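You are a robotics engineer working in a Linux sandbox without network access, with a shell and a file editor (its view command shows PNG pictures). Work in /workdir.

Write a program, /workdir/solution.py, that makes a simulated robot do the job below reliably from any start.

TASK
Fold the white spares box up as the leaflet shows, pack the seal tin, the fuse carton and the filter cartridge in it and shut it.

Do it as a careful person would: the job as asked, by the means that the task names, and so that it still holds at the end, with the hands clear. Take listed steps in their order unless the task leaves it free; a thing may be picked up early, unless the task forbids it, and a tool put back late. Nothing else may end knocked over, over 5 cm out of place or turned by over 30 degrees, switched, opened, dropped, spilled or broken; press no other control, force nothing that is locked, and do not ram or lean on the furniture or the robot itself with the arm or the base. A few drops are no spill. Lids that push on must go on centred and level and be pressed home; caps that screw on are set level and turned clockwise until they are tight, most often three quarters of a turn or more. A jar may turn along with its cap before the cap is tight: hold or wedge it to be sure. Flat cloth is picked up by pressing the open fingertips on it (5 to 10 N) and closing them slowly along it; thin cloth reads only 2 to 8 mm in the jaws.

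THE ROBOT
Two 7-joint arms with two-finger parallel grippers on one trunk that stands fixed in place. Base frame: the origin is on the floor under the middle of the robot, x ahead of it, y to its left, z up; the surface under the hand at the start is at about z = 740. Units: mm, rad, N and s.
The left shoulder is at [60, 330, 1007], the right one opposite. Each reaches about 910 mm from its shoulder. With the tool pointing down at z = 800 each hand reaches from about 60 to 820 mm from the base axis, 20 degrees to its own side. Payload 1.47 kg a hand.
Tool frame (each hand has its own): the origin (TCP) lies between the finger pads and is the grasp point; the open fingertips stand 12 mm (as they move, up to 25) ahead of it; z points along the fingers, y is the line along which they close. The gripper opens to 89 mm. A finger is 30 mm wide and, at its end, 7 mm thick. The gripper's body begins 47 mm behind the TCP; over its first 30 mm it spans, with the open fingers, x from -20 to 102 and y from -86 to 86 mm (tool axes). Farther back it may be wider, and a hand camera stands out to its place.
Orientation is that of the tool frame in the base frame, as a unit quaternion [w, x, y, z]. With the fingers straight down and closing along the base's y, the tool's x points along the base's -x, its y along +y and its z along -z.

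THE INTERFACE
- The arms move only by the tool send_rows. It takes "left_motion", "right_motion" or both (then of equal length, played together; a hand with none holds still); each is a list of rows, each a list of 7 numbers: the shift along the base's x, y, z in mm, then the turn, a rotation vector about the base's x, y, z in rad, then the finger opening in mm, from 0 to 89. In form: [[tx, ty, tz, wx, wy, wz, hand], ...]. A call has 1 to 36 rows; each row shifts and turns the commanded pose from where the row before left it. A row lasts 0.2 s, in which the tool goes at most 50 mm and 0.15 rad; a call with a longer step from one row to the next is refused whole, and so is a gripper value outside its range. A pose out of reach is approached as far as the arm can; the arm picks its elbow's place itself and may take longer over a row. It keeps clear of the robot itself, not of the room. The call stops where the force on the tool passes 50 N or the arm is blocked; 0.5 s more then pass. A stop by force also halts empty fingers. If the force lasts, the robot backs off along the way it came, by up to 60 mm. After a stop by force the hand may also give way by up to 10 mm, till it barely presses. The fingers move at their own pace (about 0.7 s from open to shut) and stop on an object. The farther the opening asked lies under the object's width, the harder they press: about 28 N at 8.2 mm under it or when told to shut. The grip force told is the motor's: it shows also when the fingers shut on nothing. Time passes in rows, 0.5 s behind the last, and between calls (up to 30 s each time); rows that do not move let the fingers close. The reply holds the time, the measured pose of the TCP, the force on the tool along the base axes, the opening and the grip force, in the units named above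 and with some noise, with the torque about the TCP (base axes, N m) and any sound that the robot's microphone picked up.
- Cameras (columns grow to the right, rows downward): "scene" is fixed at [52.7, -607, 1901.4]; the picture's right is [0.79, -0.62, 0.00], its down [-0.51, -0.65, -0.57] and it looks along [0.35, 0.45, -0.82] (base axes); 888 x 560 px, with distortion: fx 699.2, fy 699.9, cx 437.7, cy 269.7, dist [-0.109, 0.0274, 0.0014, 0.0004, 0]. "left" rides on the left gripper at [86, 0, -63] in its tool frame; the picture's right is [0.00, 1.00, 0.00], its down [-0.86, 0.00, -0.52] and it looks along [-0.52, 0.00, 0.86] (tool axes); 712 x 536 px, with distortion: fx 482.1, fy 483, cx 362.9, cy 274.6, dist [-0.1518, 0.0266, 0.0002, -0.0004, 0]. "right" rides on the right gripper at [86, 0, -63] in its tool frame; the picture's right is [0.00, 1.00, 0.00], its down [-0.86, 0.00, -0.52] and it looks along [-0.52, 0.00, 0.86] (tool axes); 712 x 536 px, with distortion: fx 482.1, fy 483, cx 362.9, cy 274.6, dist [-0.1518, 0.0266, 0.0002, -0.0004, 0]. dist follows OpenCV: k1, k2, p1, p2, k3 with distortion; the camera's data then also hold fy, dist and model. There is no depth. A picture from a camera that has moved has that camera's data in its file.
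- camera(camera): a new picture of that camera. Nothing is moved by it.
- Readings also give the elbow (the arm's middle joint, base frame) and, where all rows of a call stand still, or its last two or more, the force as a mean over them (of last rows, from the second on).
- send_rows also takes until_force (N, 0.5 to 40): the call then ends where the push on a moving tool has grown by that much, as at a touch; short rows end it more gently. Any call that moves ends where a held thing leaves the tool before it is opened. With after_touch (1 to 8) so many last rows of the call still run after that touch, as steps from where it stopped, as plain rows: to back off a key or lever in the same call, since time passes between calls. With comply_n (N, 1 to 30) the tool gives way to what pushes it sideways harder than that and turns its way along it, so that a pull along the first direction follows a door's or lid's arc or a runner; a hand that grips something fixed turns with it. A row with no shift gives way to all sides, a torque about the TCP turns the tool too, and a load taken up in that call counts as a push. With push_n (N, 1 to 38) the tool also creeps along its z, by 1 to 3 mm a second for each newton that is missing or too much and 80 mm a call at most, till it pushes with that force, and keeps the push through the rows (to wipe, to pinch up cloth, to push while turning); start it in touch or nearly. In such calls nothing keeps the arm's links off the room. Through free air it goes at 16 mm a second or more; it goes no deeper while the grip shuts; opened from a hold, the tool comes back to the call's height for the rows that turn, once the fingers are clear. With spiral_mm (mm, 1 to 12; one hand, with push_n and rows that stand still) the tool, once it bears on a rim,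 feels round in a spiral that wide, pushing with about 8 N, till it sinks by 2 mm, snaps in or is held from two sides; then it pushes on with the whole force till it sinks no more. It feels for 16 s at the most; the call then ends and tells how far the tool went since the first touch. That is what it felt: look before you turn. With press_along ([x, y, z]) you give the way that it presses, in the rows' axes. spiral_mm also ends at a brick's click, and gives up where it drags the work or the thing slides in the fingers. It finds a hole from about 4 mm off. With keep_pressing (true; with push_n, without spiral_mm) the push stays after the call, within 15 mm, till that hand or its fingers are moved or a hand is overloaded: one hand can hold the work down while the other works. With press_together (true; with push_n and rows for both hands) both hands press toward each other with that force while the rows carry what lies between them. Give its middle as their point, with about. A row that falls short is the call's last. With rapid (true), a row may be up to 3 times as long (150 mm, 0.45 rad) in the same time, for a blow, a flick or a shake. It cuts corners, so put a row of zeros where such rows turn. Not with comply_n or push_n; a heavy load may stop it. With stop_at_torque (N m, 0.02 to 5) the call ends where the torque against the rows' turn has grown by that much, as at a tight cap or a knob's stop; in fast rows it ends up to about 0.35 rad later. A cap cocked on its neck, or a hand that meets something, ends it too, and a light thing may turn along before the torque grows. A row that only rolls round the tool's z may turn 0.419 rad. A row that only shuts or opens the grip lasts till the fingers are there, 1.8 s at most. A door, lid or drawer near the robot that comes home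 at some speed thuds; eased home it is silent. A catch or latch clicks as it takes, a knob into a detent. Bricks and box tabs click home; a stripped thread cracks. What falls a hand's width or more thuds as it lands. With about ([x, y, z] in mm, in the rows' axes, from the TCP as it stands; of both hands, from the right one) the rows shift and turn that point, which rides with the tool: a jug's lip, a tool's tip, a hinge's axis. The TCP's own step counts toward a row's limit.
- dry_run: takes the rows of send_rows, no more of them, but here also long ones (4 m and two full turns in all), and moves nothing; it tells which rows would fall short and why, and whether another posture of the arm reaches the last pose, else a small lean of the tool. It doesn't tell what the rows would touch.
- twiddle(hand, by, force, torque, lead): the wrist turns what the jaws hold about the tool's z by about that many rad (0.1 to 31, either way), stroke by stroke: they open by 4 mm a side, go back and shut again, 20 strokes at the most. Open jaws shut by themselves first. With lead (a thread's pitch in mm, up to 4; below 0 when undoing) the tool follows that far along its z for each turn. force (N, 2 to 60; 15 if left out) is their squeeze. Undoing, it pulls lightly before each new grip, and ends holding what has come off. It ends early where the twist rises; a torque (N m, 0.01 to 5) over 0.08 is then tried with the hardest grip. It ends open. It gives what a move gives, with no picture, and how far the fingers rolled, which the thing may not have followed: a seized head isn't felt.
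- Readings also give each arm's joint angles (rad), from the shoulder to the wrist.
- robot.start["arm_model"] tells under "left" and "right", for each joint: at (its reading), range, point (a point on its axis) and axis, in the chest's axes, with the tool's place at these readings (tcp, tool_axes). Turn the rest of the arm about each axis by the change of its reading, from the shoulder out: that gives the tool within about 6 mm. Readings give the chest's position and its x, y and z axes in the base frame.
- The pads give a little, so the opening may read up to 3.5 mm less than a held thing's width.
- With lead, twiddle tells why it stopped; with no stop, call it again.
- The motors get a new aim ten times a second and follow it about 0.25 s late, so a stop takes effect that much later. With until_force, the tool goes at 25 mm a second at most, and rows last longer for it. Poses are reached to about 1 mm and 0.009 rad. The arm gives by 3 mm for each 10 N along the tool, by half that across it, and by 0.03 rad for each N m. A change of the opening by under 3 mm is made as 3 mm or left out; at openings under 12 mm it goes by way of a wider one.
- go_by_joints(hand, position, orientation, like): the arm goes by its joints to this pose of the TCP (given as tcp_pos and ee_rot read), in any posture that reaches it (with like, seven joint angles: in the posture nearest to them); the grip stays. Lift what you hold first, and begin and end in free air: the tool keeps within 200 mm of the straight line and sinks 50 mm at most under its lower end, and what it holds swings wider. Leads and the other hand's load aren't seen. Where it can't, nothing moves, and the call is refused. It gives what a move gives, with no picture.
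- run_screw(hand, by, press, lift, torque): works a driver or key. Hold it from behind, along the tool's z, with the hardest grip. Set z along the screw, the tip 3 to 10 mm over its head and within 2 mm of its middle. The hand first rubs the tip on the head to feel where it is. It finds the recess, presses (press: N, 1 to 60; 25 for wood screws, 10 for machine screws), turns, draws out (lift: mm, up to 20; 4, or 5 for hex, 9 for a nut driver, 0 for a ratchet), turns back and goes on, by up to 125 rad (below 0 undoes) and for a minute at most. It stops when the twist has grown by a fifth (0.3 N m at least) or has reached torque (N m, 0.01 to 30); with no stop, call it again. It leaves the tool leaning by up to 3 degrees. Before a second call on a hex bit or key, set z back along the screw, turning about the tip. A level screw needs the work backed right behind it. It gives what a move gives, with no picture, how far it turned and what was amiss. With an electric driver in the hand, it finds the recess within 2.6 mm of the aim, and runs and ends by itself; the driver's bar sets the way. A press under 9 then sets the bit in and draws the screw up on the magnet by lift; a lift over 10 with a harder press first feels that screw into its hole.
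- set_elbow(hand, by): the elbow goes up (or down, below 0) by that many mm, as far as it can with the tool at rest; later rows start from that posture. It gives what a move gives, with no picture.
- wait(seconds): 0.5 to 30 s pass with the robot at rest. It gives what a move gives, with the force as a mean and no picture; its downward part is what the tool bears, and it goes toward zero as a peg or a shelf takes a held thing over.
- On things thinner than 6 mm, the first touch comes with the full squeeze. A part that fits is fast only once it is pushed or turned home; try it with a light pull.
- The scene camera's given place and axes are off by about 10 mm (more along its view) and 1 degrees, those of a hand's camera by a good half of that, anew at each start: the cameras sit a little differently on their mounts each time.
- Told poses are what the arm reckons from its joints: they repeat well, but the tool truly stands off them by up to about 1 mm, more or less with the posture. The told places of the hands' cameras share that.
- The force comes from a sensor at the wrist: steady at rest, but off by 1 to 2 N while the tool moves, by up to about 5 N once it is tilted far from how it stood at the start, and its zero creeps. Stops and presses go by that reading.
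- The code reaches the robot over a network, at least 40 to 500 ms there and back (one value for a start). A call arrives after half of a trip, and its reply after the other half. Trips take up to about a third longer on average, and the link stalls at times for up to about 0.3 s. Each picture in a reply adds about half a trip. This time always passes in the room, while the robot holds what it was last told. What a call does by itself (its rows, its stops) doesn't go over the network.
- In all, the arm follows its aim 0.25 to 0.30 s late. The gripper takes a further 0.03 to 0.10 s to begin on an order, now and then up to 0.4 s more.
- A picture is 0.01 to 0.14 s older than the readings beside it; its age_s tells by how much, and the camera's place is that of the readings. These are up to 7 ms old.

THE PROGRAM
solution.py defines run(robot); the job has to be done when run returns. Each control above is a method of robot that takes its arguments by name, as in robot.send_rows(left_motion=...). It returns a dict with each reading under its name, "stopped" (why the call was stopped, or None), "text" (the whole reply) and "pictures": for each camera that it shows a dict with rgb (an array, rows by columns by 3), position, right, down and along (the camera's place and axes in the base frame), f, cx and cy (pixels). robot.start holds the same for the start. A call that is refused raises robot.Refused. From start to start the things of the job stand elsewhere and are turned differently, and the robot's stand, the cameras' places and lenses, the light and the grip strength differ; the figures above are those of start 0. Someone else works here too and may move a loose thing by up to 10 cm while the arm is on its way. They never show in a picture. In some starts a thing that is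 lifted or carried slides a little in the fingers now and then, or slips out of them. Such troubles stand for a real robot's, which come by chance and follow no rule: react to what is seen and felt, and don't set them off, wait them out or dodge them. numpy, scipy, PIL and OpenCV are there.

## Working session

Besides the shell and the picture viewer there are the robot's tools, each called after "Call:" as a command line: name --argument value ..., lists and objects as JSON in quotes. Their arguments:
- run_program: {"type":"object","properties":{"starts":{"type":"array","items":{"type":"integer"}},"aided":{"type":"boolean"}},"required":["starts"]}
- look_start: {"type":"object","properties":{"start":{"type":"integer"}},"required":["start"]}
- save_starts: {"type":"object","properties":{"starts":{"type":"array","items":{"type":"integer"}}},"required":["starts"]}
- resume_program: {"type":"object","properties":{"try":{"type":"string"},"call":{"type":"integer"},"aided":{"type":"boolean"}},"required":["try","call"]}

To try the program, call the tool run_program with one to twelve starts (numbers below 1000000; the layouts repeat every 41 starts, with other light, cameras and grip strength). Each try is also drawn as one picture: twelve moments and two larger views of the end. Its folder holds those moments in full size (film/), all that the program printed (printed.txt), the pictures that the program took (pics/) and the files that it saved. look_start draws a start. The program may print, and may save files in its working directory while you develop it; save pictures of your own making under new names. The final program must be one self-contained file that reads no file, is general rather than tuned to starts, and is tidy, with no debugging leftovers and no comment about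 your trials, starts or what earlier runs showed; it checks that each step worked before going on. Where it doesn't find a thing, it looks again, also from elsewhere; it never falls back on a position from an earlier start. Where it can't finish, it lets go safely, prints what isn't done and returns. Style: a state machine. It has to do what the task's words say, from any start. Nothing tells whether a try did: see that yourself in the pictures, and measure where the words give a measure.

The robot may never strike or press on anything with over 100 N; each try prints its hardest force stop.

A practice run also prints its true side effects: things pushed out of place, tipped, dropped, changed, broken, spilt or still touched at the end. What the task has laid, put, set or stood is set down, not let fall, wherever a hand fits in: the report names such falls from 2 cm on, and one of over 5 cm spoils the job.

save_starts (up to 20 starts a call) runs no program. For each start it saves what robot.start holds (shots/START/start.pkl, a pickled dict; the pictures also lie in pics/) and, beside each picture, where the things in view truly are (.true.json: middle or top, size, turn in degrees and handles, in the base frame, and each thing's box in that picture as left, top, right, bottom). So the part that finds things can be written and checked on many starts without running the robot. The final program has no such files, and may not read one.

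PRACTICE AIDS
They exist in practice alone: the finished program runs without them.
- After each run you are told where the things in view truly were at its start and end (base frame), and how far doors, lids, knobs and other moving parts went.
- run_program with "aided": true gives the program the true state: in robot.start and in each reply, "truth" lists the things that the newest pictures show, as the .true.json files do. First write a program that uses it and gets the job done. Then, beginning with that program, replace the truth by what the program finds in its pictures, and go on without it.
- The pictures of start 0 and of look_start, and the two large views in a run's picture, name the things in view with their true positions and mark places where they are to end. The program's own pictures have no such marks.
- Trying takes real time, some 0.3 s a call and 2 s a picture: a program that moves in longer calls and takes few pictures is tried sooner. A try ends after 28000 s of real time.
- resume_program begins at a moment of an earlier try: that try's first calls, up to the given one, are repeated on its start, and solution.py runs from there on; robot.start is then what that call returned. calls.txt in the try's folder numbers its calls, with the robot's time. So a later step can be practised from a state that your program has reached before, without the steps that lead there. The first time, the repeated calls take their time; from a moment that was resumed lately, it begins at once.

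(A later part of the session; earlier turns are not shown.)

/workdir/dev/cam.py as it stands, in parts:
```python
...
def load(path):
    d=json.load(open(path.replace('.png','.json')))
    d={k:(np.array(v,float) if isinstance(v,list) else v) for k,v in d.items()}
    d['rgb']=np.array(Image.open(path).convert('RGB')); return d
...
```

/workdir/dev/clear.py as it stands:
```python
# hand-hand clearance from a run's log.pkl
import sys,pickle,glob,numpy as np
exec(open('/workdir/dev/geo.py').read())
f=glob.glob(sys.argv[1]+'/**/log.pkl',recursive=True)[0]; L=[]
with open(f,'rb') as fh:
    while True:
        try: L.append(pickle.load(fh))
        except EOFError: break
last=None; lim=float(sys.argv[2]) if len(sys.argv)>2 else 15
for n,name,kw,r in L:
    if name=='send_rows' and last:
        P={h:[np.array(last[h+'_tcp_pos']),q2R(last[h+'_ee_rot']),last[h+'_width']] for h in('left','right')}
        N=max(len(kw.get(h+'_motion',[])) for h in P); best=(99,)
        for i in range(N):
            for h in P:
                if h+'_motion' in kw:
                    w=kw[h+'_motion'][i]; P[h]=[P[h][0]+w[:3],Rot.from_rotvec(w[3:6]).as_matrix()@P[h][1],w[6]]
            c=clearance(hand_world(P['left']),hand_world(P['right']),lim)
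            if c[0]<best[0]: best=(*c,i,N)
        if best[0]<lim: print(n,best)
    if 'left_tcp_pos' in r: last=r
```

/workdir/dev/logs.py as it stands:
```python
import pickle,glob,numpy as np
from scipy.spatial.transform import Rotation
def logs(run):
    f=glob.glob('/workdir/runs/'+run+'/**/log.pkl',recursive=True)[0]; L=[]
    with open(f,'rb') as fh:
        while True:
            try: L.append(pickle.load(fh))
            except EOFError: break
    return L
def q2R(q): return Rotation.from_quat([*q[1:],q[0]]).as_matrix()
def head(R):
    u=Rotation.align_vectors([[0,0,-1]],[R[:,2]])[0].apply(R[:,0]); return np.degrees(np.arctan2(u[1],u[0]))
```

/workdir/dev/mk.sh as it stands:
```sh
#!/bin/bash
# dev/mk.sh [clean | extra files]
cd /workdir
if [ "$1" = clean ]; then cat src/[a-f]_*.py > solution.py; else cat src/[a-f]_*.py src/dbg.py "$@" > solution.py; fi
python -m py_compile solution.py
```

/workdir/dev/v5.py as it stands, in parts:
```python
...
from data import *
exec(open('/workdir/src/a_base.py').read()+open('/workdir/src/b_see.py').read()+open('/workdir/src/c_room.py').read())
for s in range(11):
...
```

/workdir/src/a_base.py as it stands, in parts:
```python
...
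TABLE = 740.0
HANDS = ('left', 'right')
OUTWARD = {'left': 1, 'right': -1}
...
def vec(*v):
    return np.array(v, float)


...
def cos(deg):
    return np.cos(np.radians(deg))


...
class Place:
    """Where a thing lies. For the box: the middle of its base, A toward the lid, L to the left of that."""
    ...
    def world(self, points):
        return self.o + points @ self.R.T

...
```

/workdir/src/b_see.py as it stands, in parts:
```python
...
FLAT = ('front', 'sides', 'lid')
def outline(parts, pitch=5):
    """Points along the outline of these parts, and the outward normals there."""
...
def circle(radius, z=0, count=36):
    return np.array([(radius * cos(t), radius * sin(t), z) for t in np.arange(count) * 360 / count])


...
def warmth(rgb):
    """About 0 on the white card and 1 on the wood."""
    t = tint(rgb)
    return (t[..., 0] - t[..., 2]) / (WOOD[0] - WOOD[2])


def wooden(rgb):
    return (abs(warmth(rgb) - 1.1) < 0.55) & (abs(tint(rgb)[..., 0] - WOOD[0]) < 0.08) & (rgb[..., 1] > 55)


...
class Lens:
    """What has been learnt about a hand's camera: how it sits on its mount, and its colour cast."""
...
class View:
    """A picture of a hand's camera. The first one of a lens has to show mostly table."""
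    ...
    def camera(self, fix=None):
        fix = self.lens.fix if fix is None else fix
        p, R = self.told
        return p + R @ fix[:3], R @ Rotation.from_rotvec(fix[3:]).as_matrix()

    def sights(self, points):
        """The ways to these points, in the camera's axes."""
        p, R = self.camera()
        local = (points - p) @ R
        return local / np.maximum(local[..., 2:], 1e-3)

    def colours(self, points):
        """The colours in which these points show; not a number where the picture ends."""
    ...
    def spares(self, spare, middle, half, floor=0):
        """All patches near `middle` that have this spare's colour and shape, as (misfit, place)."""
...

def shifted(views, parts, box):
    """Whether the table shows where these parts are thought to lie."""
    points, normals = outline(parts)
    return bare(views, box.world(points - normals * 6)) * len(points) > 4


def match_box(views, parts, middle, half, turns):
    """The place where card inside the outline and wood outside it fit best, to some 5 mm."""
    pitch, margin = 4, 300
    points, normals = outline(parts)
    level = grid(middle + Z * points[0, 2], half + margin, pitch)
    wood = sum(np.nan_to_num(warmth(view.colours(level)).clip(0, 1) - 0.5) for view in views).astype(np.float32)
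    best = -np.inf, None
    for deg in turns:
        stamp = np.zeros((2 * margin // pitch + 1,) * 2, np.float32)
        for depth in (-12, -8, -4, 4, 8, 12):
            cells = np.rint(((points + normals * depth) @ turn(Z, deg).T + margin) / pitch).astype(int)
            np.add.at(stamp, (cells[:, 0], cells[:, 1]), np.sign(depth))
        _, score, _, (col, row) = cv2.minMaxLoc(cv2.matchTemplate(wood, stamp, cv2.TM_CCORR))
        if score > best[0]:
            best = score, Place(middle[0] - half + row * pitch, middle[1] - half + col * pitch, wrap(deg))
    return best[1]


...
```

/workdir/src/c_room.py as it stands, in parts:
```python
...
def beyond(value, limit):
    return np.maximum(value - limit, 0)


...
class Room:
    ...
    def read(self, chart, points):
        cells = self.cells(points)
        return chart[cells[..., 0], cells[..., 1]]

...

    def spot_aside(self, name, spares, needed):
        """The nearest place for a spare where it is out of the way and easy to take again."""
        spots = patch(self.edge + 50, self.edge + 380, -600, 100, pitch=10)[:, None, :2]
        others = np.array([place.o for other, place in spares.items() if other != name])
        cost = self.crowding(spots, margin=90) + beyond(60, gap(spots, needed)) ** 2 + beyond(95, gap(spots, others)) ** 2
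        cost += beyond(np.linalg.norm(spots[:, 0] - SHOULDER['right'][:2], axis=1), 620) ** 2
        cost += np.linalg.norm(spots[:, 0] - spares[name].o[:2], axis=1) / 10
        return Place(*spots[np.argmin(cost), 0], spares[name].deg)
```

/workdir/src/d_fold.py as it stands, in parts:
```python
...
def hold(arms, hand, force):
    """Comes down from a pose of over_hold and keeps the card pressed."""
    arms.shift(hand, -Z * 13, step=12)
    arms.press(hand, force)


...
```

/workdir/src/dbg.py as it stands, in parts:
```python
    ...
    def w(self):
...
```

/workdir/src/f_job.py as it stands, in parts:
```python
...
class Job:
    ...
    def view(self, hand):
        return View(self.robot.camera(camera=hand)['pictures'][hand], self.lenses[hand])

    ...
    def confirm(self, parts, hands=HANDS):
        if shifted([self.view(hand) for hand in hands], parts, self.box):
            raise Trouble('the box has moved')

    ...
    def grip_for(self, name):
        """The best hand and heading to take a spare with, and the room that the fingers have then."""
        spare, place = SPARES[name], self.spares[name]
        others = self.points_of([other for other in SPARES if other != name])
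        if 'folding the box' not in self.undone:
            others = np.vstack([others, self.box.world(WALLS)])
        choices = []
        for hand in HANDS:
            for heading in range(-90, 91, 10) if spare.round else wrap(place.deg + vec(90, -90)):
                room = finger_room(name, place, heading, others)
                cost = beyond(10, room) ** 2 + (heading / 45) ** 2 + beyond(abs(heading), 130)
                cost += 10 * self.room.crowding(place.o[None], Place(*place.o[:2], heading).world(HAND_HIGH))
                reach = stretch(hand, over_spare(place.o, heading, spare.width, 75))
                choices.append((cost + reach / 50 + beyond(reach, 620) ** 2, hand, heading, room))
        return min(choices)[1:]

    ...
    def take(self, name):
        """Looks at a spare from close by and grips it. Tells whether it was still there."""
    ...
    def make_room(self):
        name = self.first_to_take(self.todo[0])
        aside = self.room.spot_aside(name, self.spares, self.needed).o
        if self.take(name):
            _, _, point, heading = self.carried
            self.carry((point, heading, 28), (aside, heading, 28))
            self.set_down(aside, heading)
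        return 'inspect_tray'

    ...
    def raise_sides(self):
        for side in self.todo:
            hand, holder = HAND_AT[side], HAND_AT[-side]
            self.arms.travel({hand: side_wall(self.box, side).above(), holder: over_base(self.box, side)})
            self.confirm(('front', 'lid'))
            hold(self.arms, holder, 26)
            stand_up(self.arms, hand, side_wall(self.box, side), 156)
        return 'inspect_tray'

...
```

Call:
run_program --starts '[0,2,8]' --aided true

```text
start 0: the program ran to its end; ended at 116 s after 52 calls; force stops 0; side effects: none; picture: runs/047_start0/film.png
truly, at the start (base frame, mm): white spares box middle [449.0, 150.0, 741.0], turned -84.0 degrees; seal tin middle [550.0, -46.0, 750.0], turned 47.0 degrees; white spares box inside top [450.0, 151.0, 743.0], turned -84.0 degrees; fuse carton middle [438.0, -118.0, 750.0], turned -50.0 degrees; filter cartridge middle [510.0, -211.0, 750.0], turned -146.0 degrees; white spares box front wall middle [357.0, 141.0, 741.0], turned to -0.0 degrees (shut 90.0, open 0.0); white spares box left side middle [438.0, 257.0, 741.0], turned to -0.0 degrees (shut 90.0, open 0.0); white spares box back wall middle [540.0, 160.0, 741.0], turned to -0.0 degrees (shut 90.0, open 0.0); white spares box wall top middle [328.0, 138.0, 741.0], turned to -0.0 degrees (shut 90.0, open 0.0); white spares box right side middle [460.0, 44.0, 741.0], turned to -0.0 degrees (shut 90.0, open 0.0); white spares box left front ear middle [346.0, 247.0, 741.0], turned to -0.0 degrees (shut 90.0, open 0.0); white spares box inner wall middle [300.0, 135.0, 741.0], turned to -0.0 degrees (shut 90.0, open 0.0); white spares box right front ear middle [368.0,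 35.0, 741.0], turned to -0.0 degrees (shut 90.0, open 0.0); white spares box left back ear middle [529.0, 266.0, 741.0], turned to 0.0 degrees (shut 90.0, open 0.0); white spares box right back ear middle [551.0, 53.0, 741.0], turned to 0.0 degrees (shut 90.0, open 0.0); white spares box lid middle [627.0, 169.0, 741.0], turned to -0.0 degrees (shut 90.0, open 0.0)
truly, at the end (base frame, mm): white spares box middle [449.0, 150.0, 741.0], turned -84.0 degrees; seal tin middle [550.0, -46.0, 750.0], turned 47.0 degrees; white spares box inside top [450.0, 151.0, 743.0], turned -84.0 degrees; fuse carton middle [438.0, -118.0, 750.0], turned -50.0 degrees; filter cartridge middle [510.0, -211.0, 750.0], turned -146.0 degrees; knurled piston nut middle [492.0, 513.0, 872.0], turned -90.0 degrees; follower plate middle [492.0, 513.0, 858.0], turned 90.0 degrees; new seal middle [492.0, 513.0, 847.0], turned 90.0 degrees; guide ring middle [492.0, 513.0, 834.0], turned 90.0 degrees; new seal middle [492.0, 513.0, 820.0], turned 90.0 degrees; worn seal middle [422.0, 388.0, 745.0], turned 90.0 degrees; grease tub middle [232.0, -520.0, 764.0], turned -90.0 degrees; worn seal middle [512.0, 388.0, 745.0], turned 90.0 degrees; white spares box left front ear middle [346.0, 247.0, 741.0], turned to -0.0 degrees (shut 90.0, open 0.0); care caddy middle [412.0, -645.0, 750.0], turned -90.0 degrees; white spares box left side middle [438.0, 257.0, 741.0], turned to -0.0 degrees (shut 90.0, open 0.0)
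truly, parts that move: white spares box front wall turns from 90 (shut) to 0 (open) degrees: -0 at the start, -0 to -0 on the way, -0 at the end; white spares box left side turns from 90 (shut) to 0 (open) degrees: -0 at the start, -0 to -0 on the way, -0 at the end; white spares box back wall turns from 90 (shut) to 0 (open) degrees: -0 at the start, -0 to -0 on the way, -0 at the end; white spares box wall top turns from 90 (shut) to 0 (open) degrees: -0 at the start, -0 to -0 on the way, -0 at the end; white spares box right side turns from 90 (shut) to 0 (open) degrees: -0 at the start, -0 to -0 on the way, -0 at the end; white spares box left front ear turns from 90 (shut) to 0 (open) degrees: -0 at the start, -0 to -0 on the way, -0 at the end; white spares box inner wall turns from 90 (shut) to 0 (open) degrees: -0 at the start, -0 to -0 on the way, -0 at the end; white spares box right front ear turns from 90 (shut) to 0 (open) degrees: -0 at the start, -0 to -0 on the way, -0 at the end
survey #13 t31 err 0,0,0.0 @449,150,6
plan #13 t31  
raise_sides #16 t39  
Trouble in raise_sides: the box has moved
inspect_tray #22 t52 err 0,1,-0.0 
plan #22 t52  
raise_sides #25 t58  
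Trouble in raise_sides: the box has moved
inspect_tray #31 t71 err -0,1,-0.0 
plan #31 t71  
raise_sides #34 t77  
Trouble in raise_sides: the box has moved
inspect_tray #40 t89 err -0,1,-0.0 
plan #40 t89  
raise_sides #43 t96  
Trouble in raise_sides: the box has moved
inspect_tray #49 t108 err -0,1,-0.0 
plan #49 t108  
Giving up at raise_sides.
Not done: folding the box, packing the spares, shutting the lid.

start 2: the program ran to its end; ended at 171 s after 97 calls; force stops 0; side effects: none; picture: runs/047_start2/film.png
truly, at the start (base frame, mm): white spares box middle [550.0, 147.0, 741.0], turned -99.0 degrees; seal tin middle [473.0, -130.0, 750.0], turned -126.0 degrees; white spares box inside top [551.0, 147.0, 743.0], turned -99.0 degrees; fuse carton middle [432.0, -51.0, 750.0], turned -22.0 degrees; filter cartridge middle [560.0, -172.0, 750.0], turned -38.0 degrees; white spares box front wall middle [459.0, 161.0, 741.0], turned to -0.0 degrees (shut 90.0, open 0.0); white spares box wall top middle [430.0, 165.0, 741.0], turned to -0.0 degrees (shut 90.0, open 0.0); white spares box inner wall middle [402.0, 170.0, 741.0], turned to -0.0 degrees (shut 90.0, open 0.0); white spares box right front ear middle [442.0, 55.0, 741.0], turned to -0.0 degrees (shut 90.0, open 0.0); white spares box left front ear middle [475.0, 267.0, 741.0], turned to -0.0 degrees (shut 90.0, open 0.0); white spares box right side middle [534.0, 41.0, 741.0], turned to -0.0 degrees (shut 90.0, open 0.0); white spares box left side middle [566.0, 253.0, 741.0], turned to -0.0 degrees (shut 90.0, open 0.0); white spares box back wall middle [641.0, 133.0, 741.0], turned to -0.0 degrees (shut 90.0, open 0.0); white spares box right back ear middle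 [624.0, 27.0, 741.0], turned to 0.0 degrees (shut 90.0, open 0.0); white spares box left back ear middle [657.0, 239.0, 741.0], turned to 0.0 degrees (shut 90.0, open 0.0); worn seal middle [422.0, 388.0, 745.0], turned 90.0 degrees
truly, at the end (base frame, mm): white spares box middle [550.0, 147.0, 741.0], turned -99.0 degrees; seal tin middle [473.0, -130.0, 750.0], turned -126.0 degrees; white spares box inside top [551.0, 147.0, 743.0], turned -99.0 degrees; fuse carton middle [432.0, -51.0, 750.0], turned -22.0 degrees; filter cartridge middle [560.0, -172.0, 750.0], turned -38.0 degrees; knurled piston nut middle [492.0, 513.0, 872.0], turned -90.0 degrees; follower plate middle [492.0, 513.0, 858.0], turned 90.0 degrees; new seal middle [492.0, 513.0, 847.0], turned 90.0 degrees; guide ring middle [492.0, 513.0, 834.0], turned 90.0 degrees; new seal middle [492.0, 513.0, 820.0], turned 90.0 degrees; grease tub middle [232.0, -520.0, 764.0], turned -90.0 degrees; worn seal middle [512.0, 388.0, 745.0], turned 90.0 degrees; care caddy middle [412.0, -645.0, 750.0], turned -90.0 degrees; white spares box left front ear middle [475.0, 267.0, 741.0], turned to -0.0 degrees (shut 90.0, open 0.0); oil bottle middle [232.0, -668.0, 785.0], turned -90.0 degrees; white spares box inner wall middle [402.0, 170.0, 741.0], turned to -0.0 degrees (shut 90.0, open 0.0)
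truly, parts that move: white spares box front wall turns from 90 (shut) to 0 (open) degrees: -0 at the start, -0 to -0 on the way, -0 at the end; white spares box wall top turns from 90 (shut) to 0 (open) degrees: -0 at the start, -0 to -0 on the way, -0 at the end; white spares box inner wall turns from 90 (shut) to 0 (open) degrees: -0 at the start, -0 to -0 on the way, -0 at the end; white spares box right front ear turns from 90 (shut) to 0 (open) degrees: -0 at the start, -0 to -0 on the way, -0 at the end; white spares box left front ear turns from 90 (shut) to 0 (open) degrees: -0 at the start, -0 to -0 on the way, -0 at the end; white spares box right side turns from 90 (shut) to 0 (open) degrees: -0 at the start, -0 to -0 on the way, -0 at the end; white spares box left side turns from 90 (shut) to 0 (open) degrees: -0 at the start, -0 to -0 on the way, -0 at the end; white spares box back wall turns from 90 (shut) to 0 (open) degrees: -0 at the start, -0 to -0 on the way, -0 at the end
survey #13 t28 err -1,-1,0.5 @550,147,-9
plan #13 t28  
drag #16 t36  
Trouble in drag: the box has moved
inspect_tray #22 t46 err 0,-1,0.5 
plan #22 t46  
drag #25 t51  
Trouble in drag: the box has moved
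inspect_tray #31 t61 err 1,-1,0.5 
plan #31 t61  
drag #34 t66  
Trouble in drag: the box has moved
inspect_tray #40 t76 err 1,-1,0.5 
plan #40 t76  
drag #43 t81  
Trouble in drag: the box has moved
inspect_tray #49 t91 err 1,-1,0.5 
plan #49 t91  
drag #52 t95  
Trouble in drag: the box has moved
inspect_tray #58 t106 err 0,-1,0.5 
plan #58 t106  
drag #61 t110  
Trouble in drag: the box has moved
inspect_tray #67 t120 err 0,-1,0.5 
plan #67 t120  
drag #70 t125  
Trouble in drag: the box has moved
inspect_tray #76 t135 err 1,-1,0.5 
plan #76 t135  
drag #79 t140  
Trouble in drag: the box has moved
inspect_tray #85 t150 err 1,-0,0.5 
plan #85 t150  
drag #88 t155  
Trouble in drag: the box has moved
inspect_tray #94 t165 err 1,-1,0.5 
plan #94 t165  
Giving up at drag.
Not done: folding the box, packing the spares, shutting the lid.

start 8: the program ran to its end; ended at 216 s after 115 calls; force stops 0; side effects: none; picture: runs/047_start8/film.png
truly, at the start (base frame, mm): white spares box middle [552.0, 152.0, 741.0], turned -106.0 degrees; seal tin middle [343.0, 33.0, 750.0], turned 160.0 degrees; white spares box inside top [553.0, 152.0, 743.0], turned -106.0 degrees; fuse carton middle [537.0, -150.0, 750.0], turned -18.0 degrees; filter cartridge middle [439.0, -26.0, 750.0], turned 116.0 degrees; white spares box front wall middle [463.0, 177.0, 741.0], turned to -0.0 degrees (shut 90.0, open 0.0); white spares box left front ear middle [492.0, 281.0, 741.0], turned to -0.0 degrees (shut 90.0, open 0.0); white spares box wall top middle [435.0, 185.0, 741.0], turned to -0.0 degrees (shut 90.0, open 0.0); white spares box inner wall middle [408.0, 193.0, 741.0], turned to -0.0 degrees (shut 90.0, open 0.0); white spares box left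 side middle [581.0, 256.0, 741.0], turned to -0.0 degrees (shut 90.0, open 0.0); white spares box right front ear middle [434.0, 75.0, 741.0], turned to -0.0 degrees (shut 90.0, open 0.0); worn seal middle [512.0, 388.0, 745.0], turned 90.0 degrees; worn seal middle [422.0, 388.0, 745.0], turned 90.0 degrees; white spares box right side middle [523.0, 49.0, 741.0], turned to -0.0 degrees (shut 90.0, open 0.0); white spares box back wall middle [640.0, 127.0, 741.0], turned to -0.0 degrees (shut 90.0, open 0.0); white spares box left back ear middle [669.0, 230.0, 741.0], turned to 0.0 degrees (shut 90.0, open 0.0)
truly, at the end (base frame, mm): white spares box middle [454.0, 180.0, 742.0], turned -97.0 degrees; seal tin middle [335.0, -39.0, 750.0], turned 160.0 degrees; white spares box inside top [455.0, 180.0, 743.0], turned -97.0 degrees; fuse carton middle [537.0, -150.0, 750.0], turned -18.0 degrees; filter cartridge middle [439.0, -26.0, 750.0], turned 116.0 degrees; knurled piston nut middle [492.0, 513.0, 872.0], turned -90.0 degrees; follower plate middle [492.0, 513.0, 858.0], turned 90.0 degrees; new seal middle [492.0, 513.0, 847.0], turned 90.0 degrees; worn seal middle [422.0, 388.0, 745.0], turned 90.0 degrees; grease tub middle [232.0, -520.0, 764.0], turned -90.0 degrees; white spares box left front ear middle [376.0, 298.0, 742.0], turned to 0.0 degrees (shut 90.0, open 0.0); worn seal middle [512.0, 388.0, 745.0], turned 90.0 degrees; white spares box left side middle [468.0, 286.0, 742.0], turned to 0.0 degrees (shut 90.0, open 0.0); care caddy middle [412.0, -645.0, 750.0], turned -90.0 degrees; white spares box wall top middle [334.0, 196.0, 742.0], turned to 0.0 degrees (shut 90.0, open 0.0); white spares box front wall middle [362.0, 192.0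, 742.0], turned to 0.0 degrees (shut 90.0, open 0.0)
truly, parts that move: white spares box front wall turns from 90 (shut) to 0 (open) degrees: -0 at the start, -0 to 0.1 on the way, 0 at the end; white spares box left front ear turns from 90 (shut) to 0 (open) degrees: -0 at the start, -0 to -0 on the way, 0 at the end; white spares box wall top turns from 90 (shut) to 0 (open) degrees: -0 at the start, -0 to -0 on the way, 0 at the end; white spares box inner wall turns from 90 (shut) to 0 (open) degrees: -0 at the start, -0 to -0 on the way, 0 at the end; white spares box left side turns from 90 (shut) to 0 (open) degrees: -0 at the start, -0 to -0 on the way, 0 at the end; white spares box right front ear turns from 90 (shut) to 0 (open) degrees: -0 at the start, -0 to 0.8 on the way, 0.8 at the end; white spares box right side turns from 90 (shut) to 0 (open) degrees: -0 at the start, -0 to -0 on the way, -0 at the end; white spares box back wall turns from 90 (shut) to 0 (open) degrees: -0 at the start, -0 to -0 on the way, -0 at the end
survey #13 t29 err -1,-1,0.1 @552,152,-16
plan #13 t29  
make_room #23 t50  
inspect_tray #26 t54 err 0,-1,0.1 
plan #26 t54  
drag #29 t59  
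Trouble in drag: the box has moved
inspect_tray #35 t70 err 0,-0,0.1 
plan #35 t70  
drag #38 t75  
Trouble in drag: the box has moved
inspect_tray #44 t86 err 0,-1,0.2 
plan #44 t86  
drag #47 t91  
Trouble in drag: the box has moved
inspect_tray #53 t102 err 0,-0,0.2 
plan #53 t102  
drag #56 t107  
Trouble in drag: the box has moved
inspect_tray #62 t117 err 0,-1,0.1 
plan #62 t117  
drag #65 t122  
Trouble in drag: the box has moved
inspect_tray #71 t133 err 0,-1,0.2 
plan #71 t133  
drag #82 t154  RBE=1 @454,180,-7
inspect_tray #85 t158 err -0,-1,-0.5 
plan #85 t158  
drag #88 t164  
Trouble in drag: the box has moved
inspect_tray #94 t179 err 0,-1,-0.5 
plan #94 t179  
drag #97 t184  
Trouble in drag: the box has moved
inspect_tray #103 t194 err 1,-1,-0.5 
plan #103 t194  
drag #106 t199  
Trouble in drag: the box has moved
inspect_tray #112 t210 err 1,-1,-0.5 
plan #112 t210  
Giving up at drag.
Not done: folding the box, packing the spares, shutting the lid.
```

```bash
cd /workdir && cat > dev/rv.py <<'EOF'
# helpers to replay a run's pictures
import sys,pickle; sys.path.insert(0,'/workdir/dev')
from data import *
exec(''.join(open(f).read() for f in sorted(glob.glob('/workdir/src/[a-f]_*.py'))))
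def state(run,n):
    fs=sorted(glob.glob('/workdir/runs/%s/state_*.pkl'%run)); f=[f for f in fs if int(f[-7:-4])<=n] or fs[:1]
    return pickle.load(open(f[-1],'rb'))
def lenses(run,n=999):
    L={h:Lens() for h in HANDS}
    for h,(fix,gain) in state(run,n)['lens'].items(): L[h].fix,L[h].gain=fix,gain
    return L
def views(run,*ns):
    L=lenses(run); out=[]
    for n in ns:
        f=glob.glob('/workdir/runs/%s/pics/%03d_*.png'%(run,n))[0]
        out.append(View(load(f),L[f.split('_')[-1][:-4]]))
    return out
def cams(run):
    return [(n,kw['camera'],r['stack'],r['box']) for n,name,kw,r in logs(run) if name=='camera']
def px(v,P):
    x,y,_=np.moveaxis(v.sights(P),-1,0); k1,k2,p1,p2,k3=v.dist; r2=x*x+y*y; rad=1+r2*(k1+r2*k2)
    return np.stack([v.focal[0]*x*rad+v.centre[0],v.focal[1]*y*rad+v.centre[1]],-1)[r2<1.7]
def draw(v,*sets):
    im=v.rgb.clip(0,255).astype(np.uint8).copy()
    for P,c in sets:
        for q in px(v,P): cv2.circle(im,(int(round(q[0])),int(round(q[1]))),2,c,-1)
    return im
def save(ims,cols=2,scale=1.0,f='/workdir/tmp/a.png'):
    ims=list(ims); ims+=[ims[0]*0]*(-len(ims)%cols)
    W=np.vstack([np.hstack(ims[i:i+cols]) for i in range(0,len(ims),cols)])
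    cv2.imwrite(f,cv2.resize(W,None,fx=scale,fy=scale,interpolation=cv2.INTER_AREA)[...,::-1])
EOF
cat > dev/t.py <<'EOF'
exec(open('/workdir/dev/rv.py').read())
ims=[]
for run in ('047_start0','047_start2'):
    C=[c for c in cams(run) if 'confirm' in c[2]][:2]
    for n,h,st,b in C:
        v,=views(run,n); box=Place(*b); P,N=outline(FLAT); Q=box.world(P-6*N); w=wooden(v.colours(Q))
        print(run,n,h,w.sum(),np.round(warmth(v.colours(Q[w])),2)[:12])
        ims.append(draw(v,(Q,(0,0,255)),(Q[w],(255,0,0))))
save(ims,2,0.9)
EOF
python dev/t.py
```

```text
Traceback (most recent call last):
  File "/workdir/dev/t.py", line 6, in <module>
    v,=views(run,n); box=Place(*b); P,N=outline(FLAT); Q=box.world(P-6*N); w=wooden(v.colours(Q))
       ~~~~~^^^^^^^
  File "<string>", line 15, in views
IndexError: list index out of range
```

View /workdir/tmp/a.png

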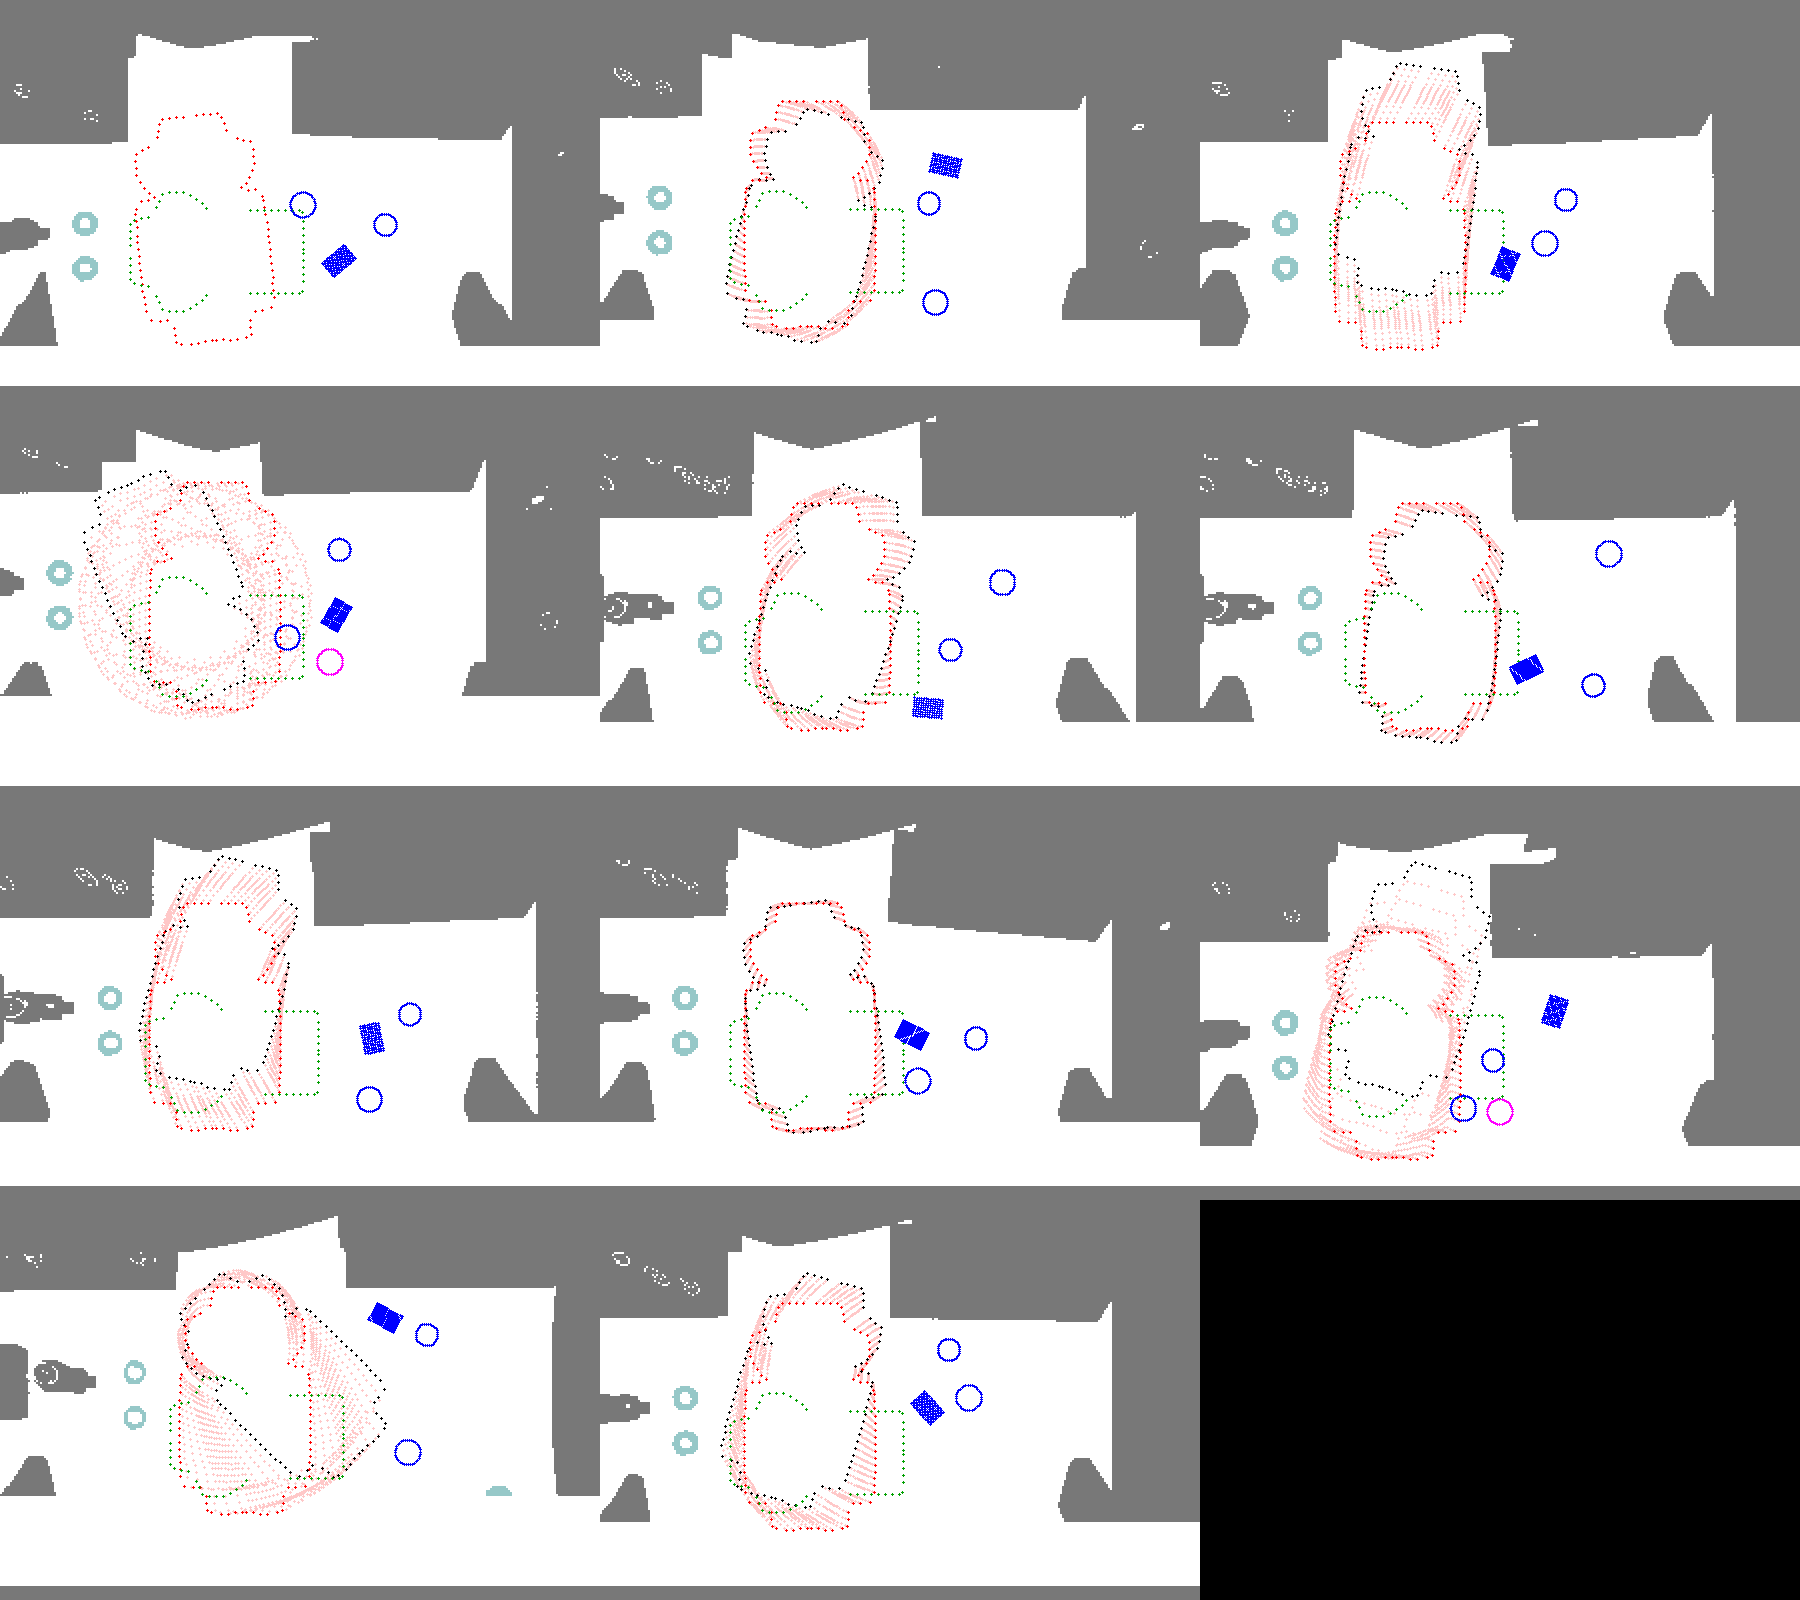

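```bash
cd /workdir && ls runs/047_start0/pics | grep png | tr '\n' ' '; head -20 runs/047_start0/calls.txt | cut -c1-100; python - <<'EOF'
exec(open('/workdir/dev/rv.py').read())
print([(c[0],c[1]) for c in cams('047_start0')])
EOF
```

```text
000_left.png 000_right.png 000_scene.png 005_left.png 006_right.png 009_left.png 012_left.png 014_right.png 017_right.png 020_left.png 021_right.png 028_left.png 029_right.png 032_left.png 033_right.png 040_left.png 041_right.png 044_left.png 045_right.png 052_left.png 053_right.png 056_left.png 057_right.png 064_left.png 065_right.png 1 1.6 s send_rows
2 6.1 s go_by_joints
3 10.5 s go_by_joints
4 10.8 s camera
5 11.4 s camera
6 15.3 s send_rows
7 15.6 s camera
8 21.2 s send_rows
9 21.6 s camera
10 25.4 s send_rows
11 25.8 s camera
12 31.3 s send_rows
13 31.6 s camera
14 39.2 s send_rows
15 39.5 s camera
16 40.0 s camera
17 45.2 s send_rows
18 46.8 s go_by_joints
19 48.1 s go_by_joints
20 51.8 s send_rows
[(4, 'left'), (5, 'right'), (7, 'left'), (9, 'left'), (11, 'right'), (13, 'right'), (15, 'left'), (16, 'right'), (21, 'left'), (22, 'right'), (24, 'left'), (25, 'right'), (30, 'left'), (31, 'right'), (33, 'left'), (34, 'right'), (39, 'left'), (40, 'right'), (42, 'left'), (43, 'right'), (48, 'left'), (49, 'right')]
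```

```bash
cd /workdir && python - <<'EOF'
p='/workdir/dev/rv.py'; s=open(p).read()
s=s.replace("""        f=glob.glob('/workdir/runs/%s/pics/%03d_*.png'%(run,n))[0]
""","""        fs=[f for f in sorted(glob.glob('/workdir/runs/%s/pics/*.png'%run),key=lambda f:int(f.split('/')[-1].split('_')[0])) if '/000_' not in f]
        f=fs[[c[0] for c in cams(run)].index(n)]
""").replace("def cams(run):","from functools import lru_cache\n@lru_cache\ndef cams(run):")
open(p,'w').write(s)
EOF
python dev/t.py
```

```text
047_start0 15 left 57 [0.85 0.83 0.78 0.81 0.94 0.97 0.84 0.87 0.97 0.92 0.97 1.01]Traceback (most recent call last):
  File "/workdir/dev/t.py", line 7, in <module>
    print(run,n,h,w.sum(),np.round(warmth(v.colours(Q[w])),2)[:12])
                                          ~~~~~~~~~^^^^^^
  File "<string>", line 410, in colours
  File "<string>", line 410, in <genexpr>
ValueError: cannot reshape array of size 0 into shape (0,newaxis)
```

```bash
cd /workdir && sed -i 's/np.round(warmth(v.colours(Q\[w\])),2)/np.round(warmth(v.colours(Q))[w],2)/' dev/t.py && python dev/t.py
```

```text
047_start0 15 left 57 [0.85 0.83 0.78 0.81 0.94 0.97 0.84 0.87 0.97 0.92 0.97 1.01]
047_start0 16 right 0 []
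047_start2 15 left 0 []
047_start2 16 right 10 [0.69 0.66 0.59 0.56 0.62 0.62 0.58 0.58 0.57 0.57]
```

View /workdir/tmp/a.png

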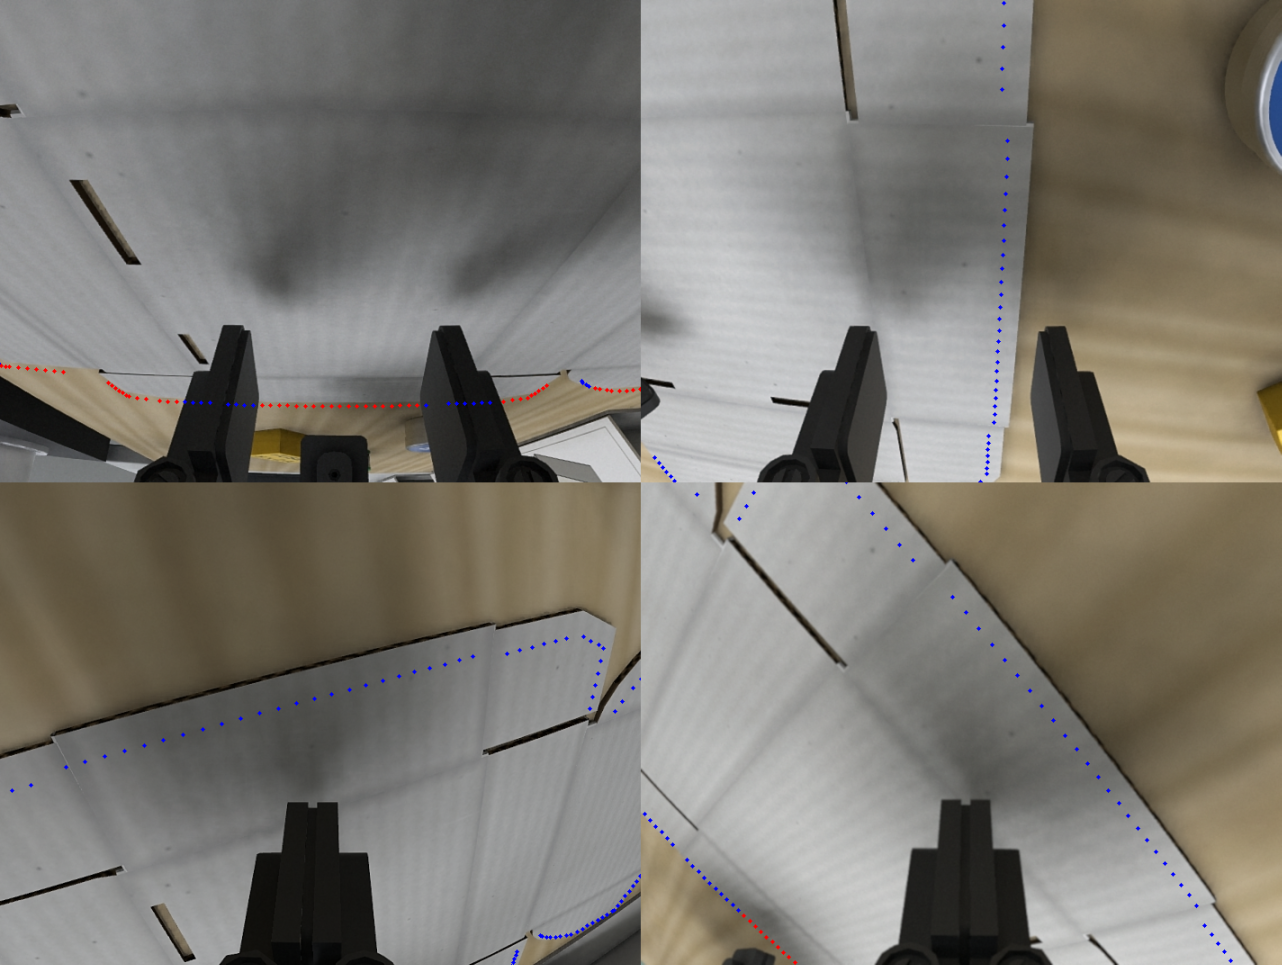

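```bash
cd /workdir && python - <<'EOF'
p='/workdir/src/b_see.py'; s=open(p).read()
a=s.index("def shifted("); b=s.index("def match_box(")
s=s[:a]+'''def shifted(view, parts, box):
    """Whether the table shows, at a steep enough angle, where these parts are thought to lie."""
    points, normals = outline(parts)
    inside = box.world(points - normals * 7)
    rays = view.camera()[0] - inside
    return np.sum(wooden(view.colours(inside)) & (rays[:, 2] > np.linalg.norm(rays, axis=1) * cos(55))) > 4


'''+s[b:]
open(p,'w').write(s)
p='/workdir/src/f_job.py'; s=open(p).read()
s=s.replace("if shifted([self.view(hand) for hand in hands], parts, self.box):","if any(shifted(self.view(hand), parts, self.box) for hand in hands):")
s=s.replace("""            self.confirm(('front', 'lid'))
            hold(self.arms, holder, 26)
            stand_up""","""            self.confirm(FLAT if side == -1 == self.todo[-1] * -1 else ('front', 'lid'), [hand])
            hold(self.arms, holder, 26)
            stand_up""") if 0 else s
open(p,'w').write(s)
EOF
dev/mk.sh; python dev/log.py 047_start8 72 85; python dev/log.py 047_start8 13 24;  python dev/clear.py runs/047_start8 25 | head; python dev/clear.py runs/047_start0 25 | head
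```

```text
72 t138 drag.travel |l -14,95,25 f=-0,-0,-0 w0.0 |r 14,-93,25 f=0,0,0 w0.0   | 
75 t140 hold.shift |l -14,95,12 f=0,-0,-0 w0.0   | 
76 t141 hold.press |l -13,95,4 f=-4,-1,10 w0.0   | 
77 t143 hold.press |l -13,95,4 f=-0,-0,9 w0.0   | 
78 t144 hold.shift |r 14,-94,13 f=0,-0,0 w0.0   | 
79 t145 hold.press |r 14,-93,3 f=-2,-5,10 w0.0   | 
80 t147 hold.press |r 14,-93,3 f=1,1,8 w0.0   | 
81 t152 drag.slide_blank |l -176,72,4 f=-1,6,17 w0.0 |r -98,-102,3 f=1,4,9 w0.0   | RBE=1 @455,182,-8
82 t154 slide_blank.release |l -175,68,11 f=0,-1,-0 w0.0 |r -98,-106,10 f=1,-0,0 w0.0   | @454,180,-7
83 t158 locate.travel |l -0,96,345 f=-0,-1,-0 w88.8 |r 0,-95,345 f=1,-0,1 w88.8   | 
14 t35 take.travel |l -165,-170,80 f=0,0,-0 w74.0 |r 64,-224,358 f=0,-0,1 w88.8   | 
16 t37 make_room.take |l -166,-172,29 f=-0,-0,-0 w62.0   | 
17 t39 take.touch |l -166,-172,9 f=-0,-0,-0 w62.0   | 
18 t40 take.shift |l -166,-171,7 f=0,-0,0 w49.2   | 
19 t42 make_room.carry |l -155,-241,34 f=0,-0,-0 w49.2   | tin@334,-38,37
20 t43 set_down.carry |l -155,-242,35 f=0,-0,-0 w49.2   | tin@334,-38,38
21 t47 set_down.touch |l -154,-242,7 f=0,-0,0 w49.2 STOP  | tin@335,-39,10
22 t48 set_down.shift |l -154,-242,8 f=0,-0,0 w56.8   | 
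23 t50 make_room.set_down |l -155,-242,100 f=0,-0,-0 w88.8   | 
24 t54 locate.travel |l -25,84,346 f=0,-0,-0 w88.8 |r 27,-101,345 f=0,0,0 w88.8   | 
```

```bash
cd /workdir && python - <<'EOF'
p='/workdir/src/f_job.py'; s=open(p).read()
s=s.replace("""                choices.append((cost + reach / 50 + beyond(reach, 620) ** 2, hand, heading, room))""",
"""                cost += beyond(reach, 620) ** 2 + 50 * ((place.o[1] - self.box.o[1] - 80) * OUTWARD[hand] < 0)
                choices.append((cost, hand, heading, room))""")
s=s.replace("""        aside = self.room.spot_aside(name, self.spares, self.needed).o
        if self.take(name):
            _, _, point, heading = self.carried
""","""        if self.take(name):
            hand, _, point, heading = self.carried
            aside = self.room.spot_aside(hand, name, self.spares, self.needed)
""")
open(p,'w').write(s)
p='/workdir/src/c_room.py'; s=open(p).read()
s=s.replace("def spot_aside(self, name, spares, needed):","def spot_aside(self, hand, name, spares, needed):")
s=s.replace("-600, 100, pitch=10)","-600, 600, pitch=10)").replace("SHOULDER['right'][:2]","SHOULDER[hand][:2]")
s=s.replace("return Place(*spots[np.argmin(cost), 0], spares[name].deg)","return vec(*spots[np.argmin(cost), 0], TABLE)")
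open(p,'w').write(s)
EOF
dev/mk.sh
```

```text
(no output)
```

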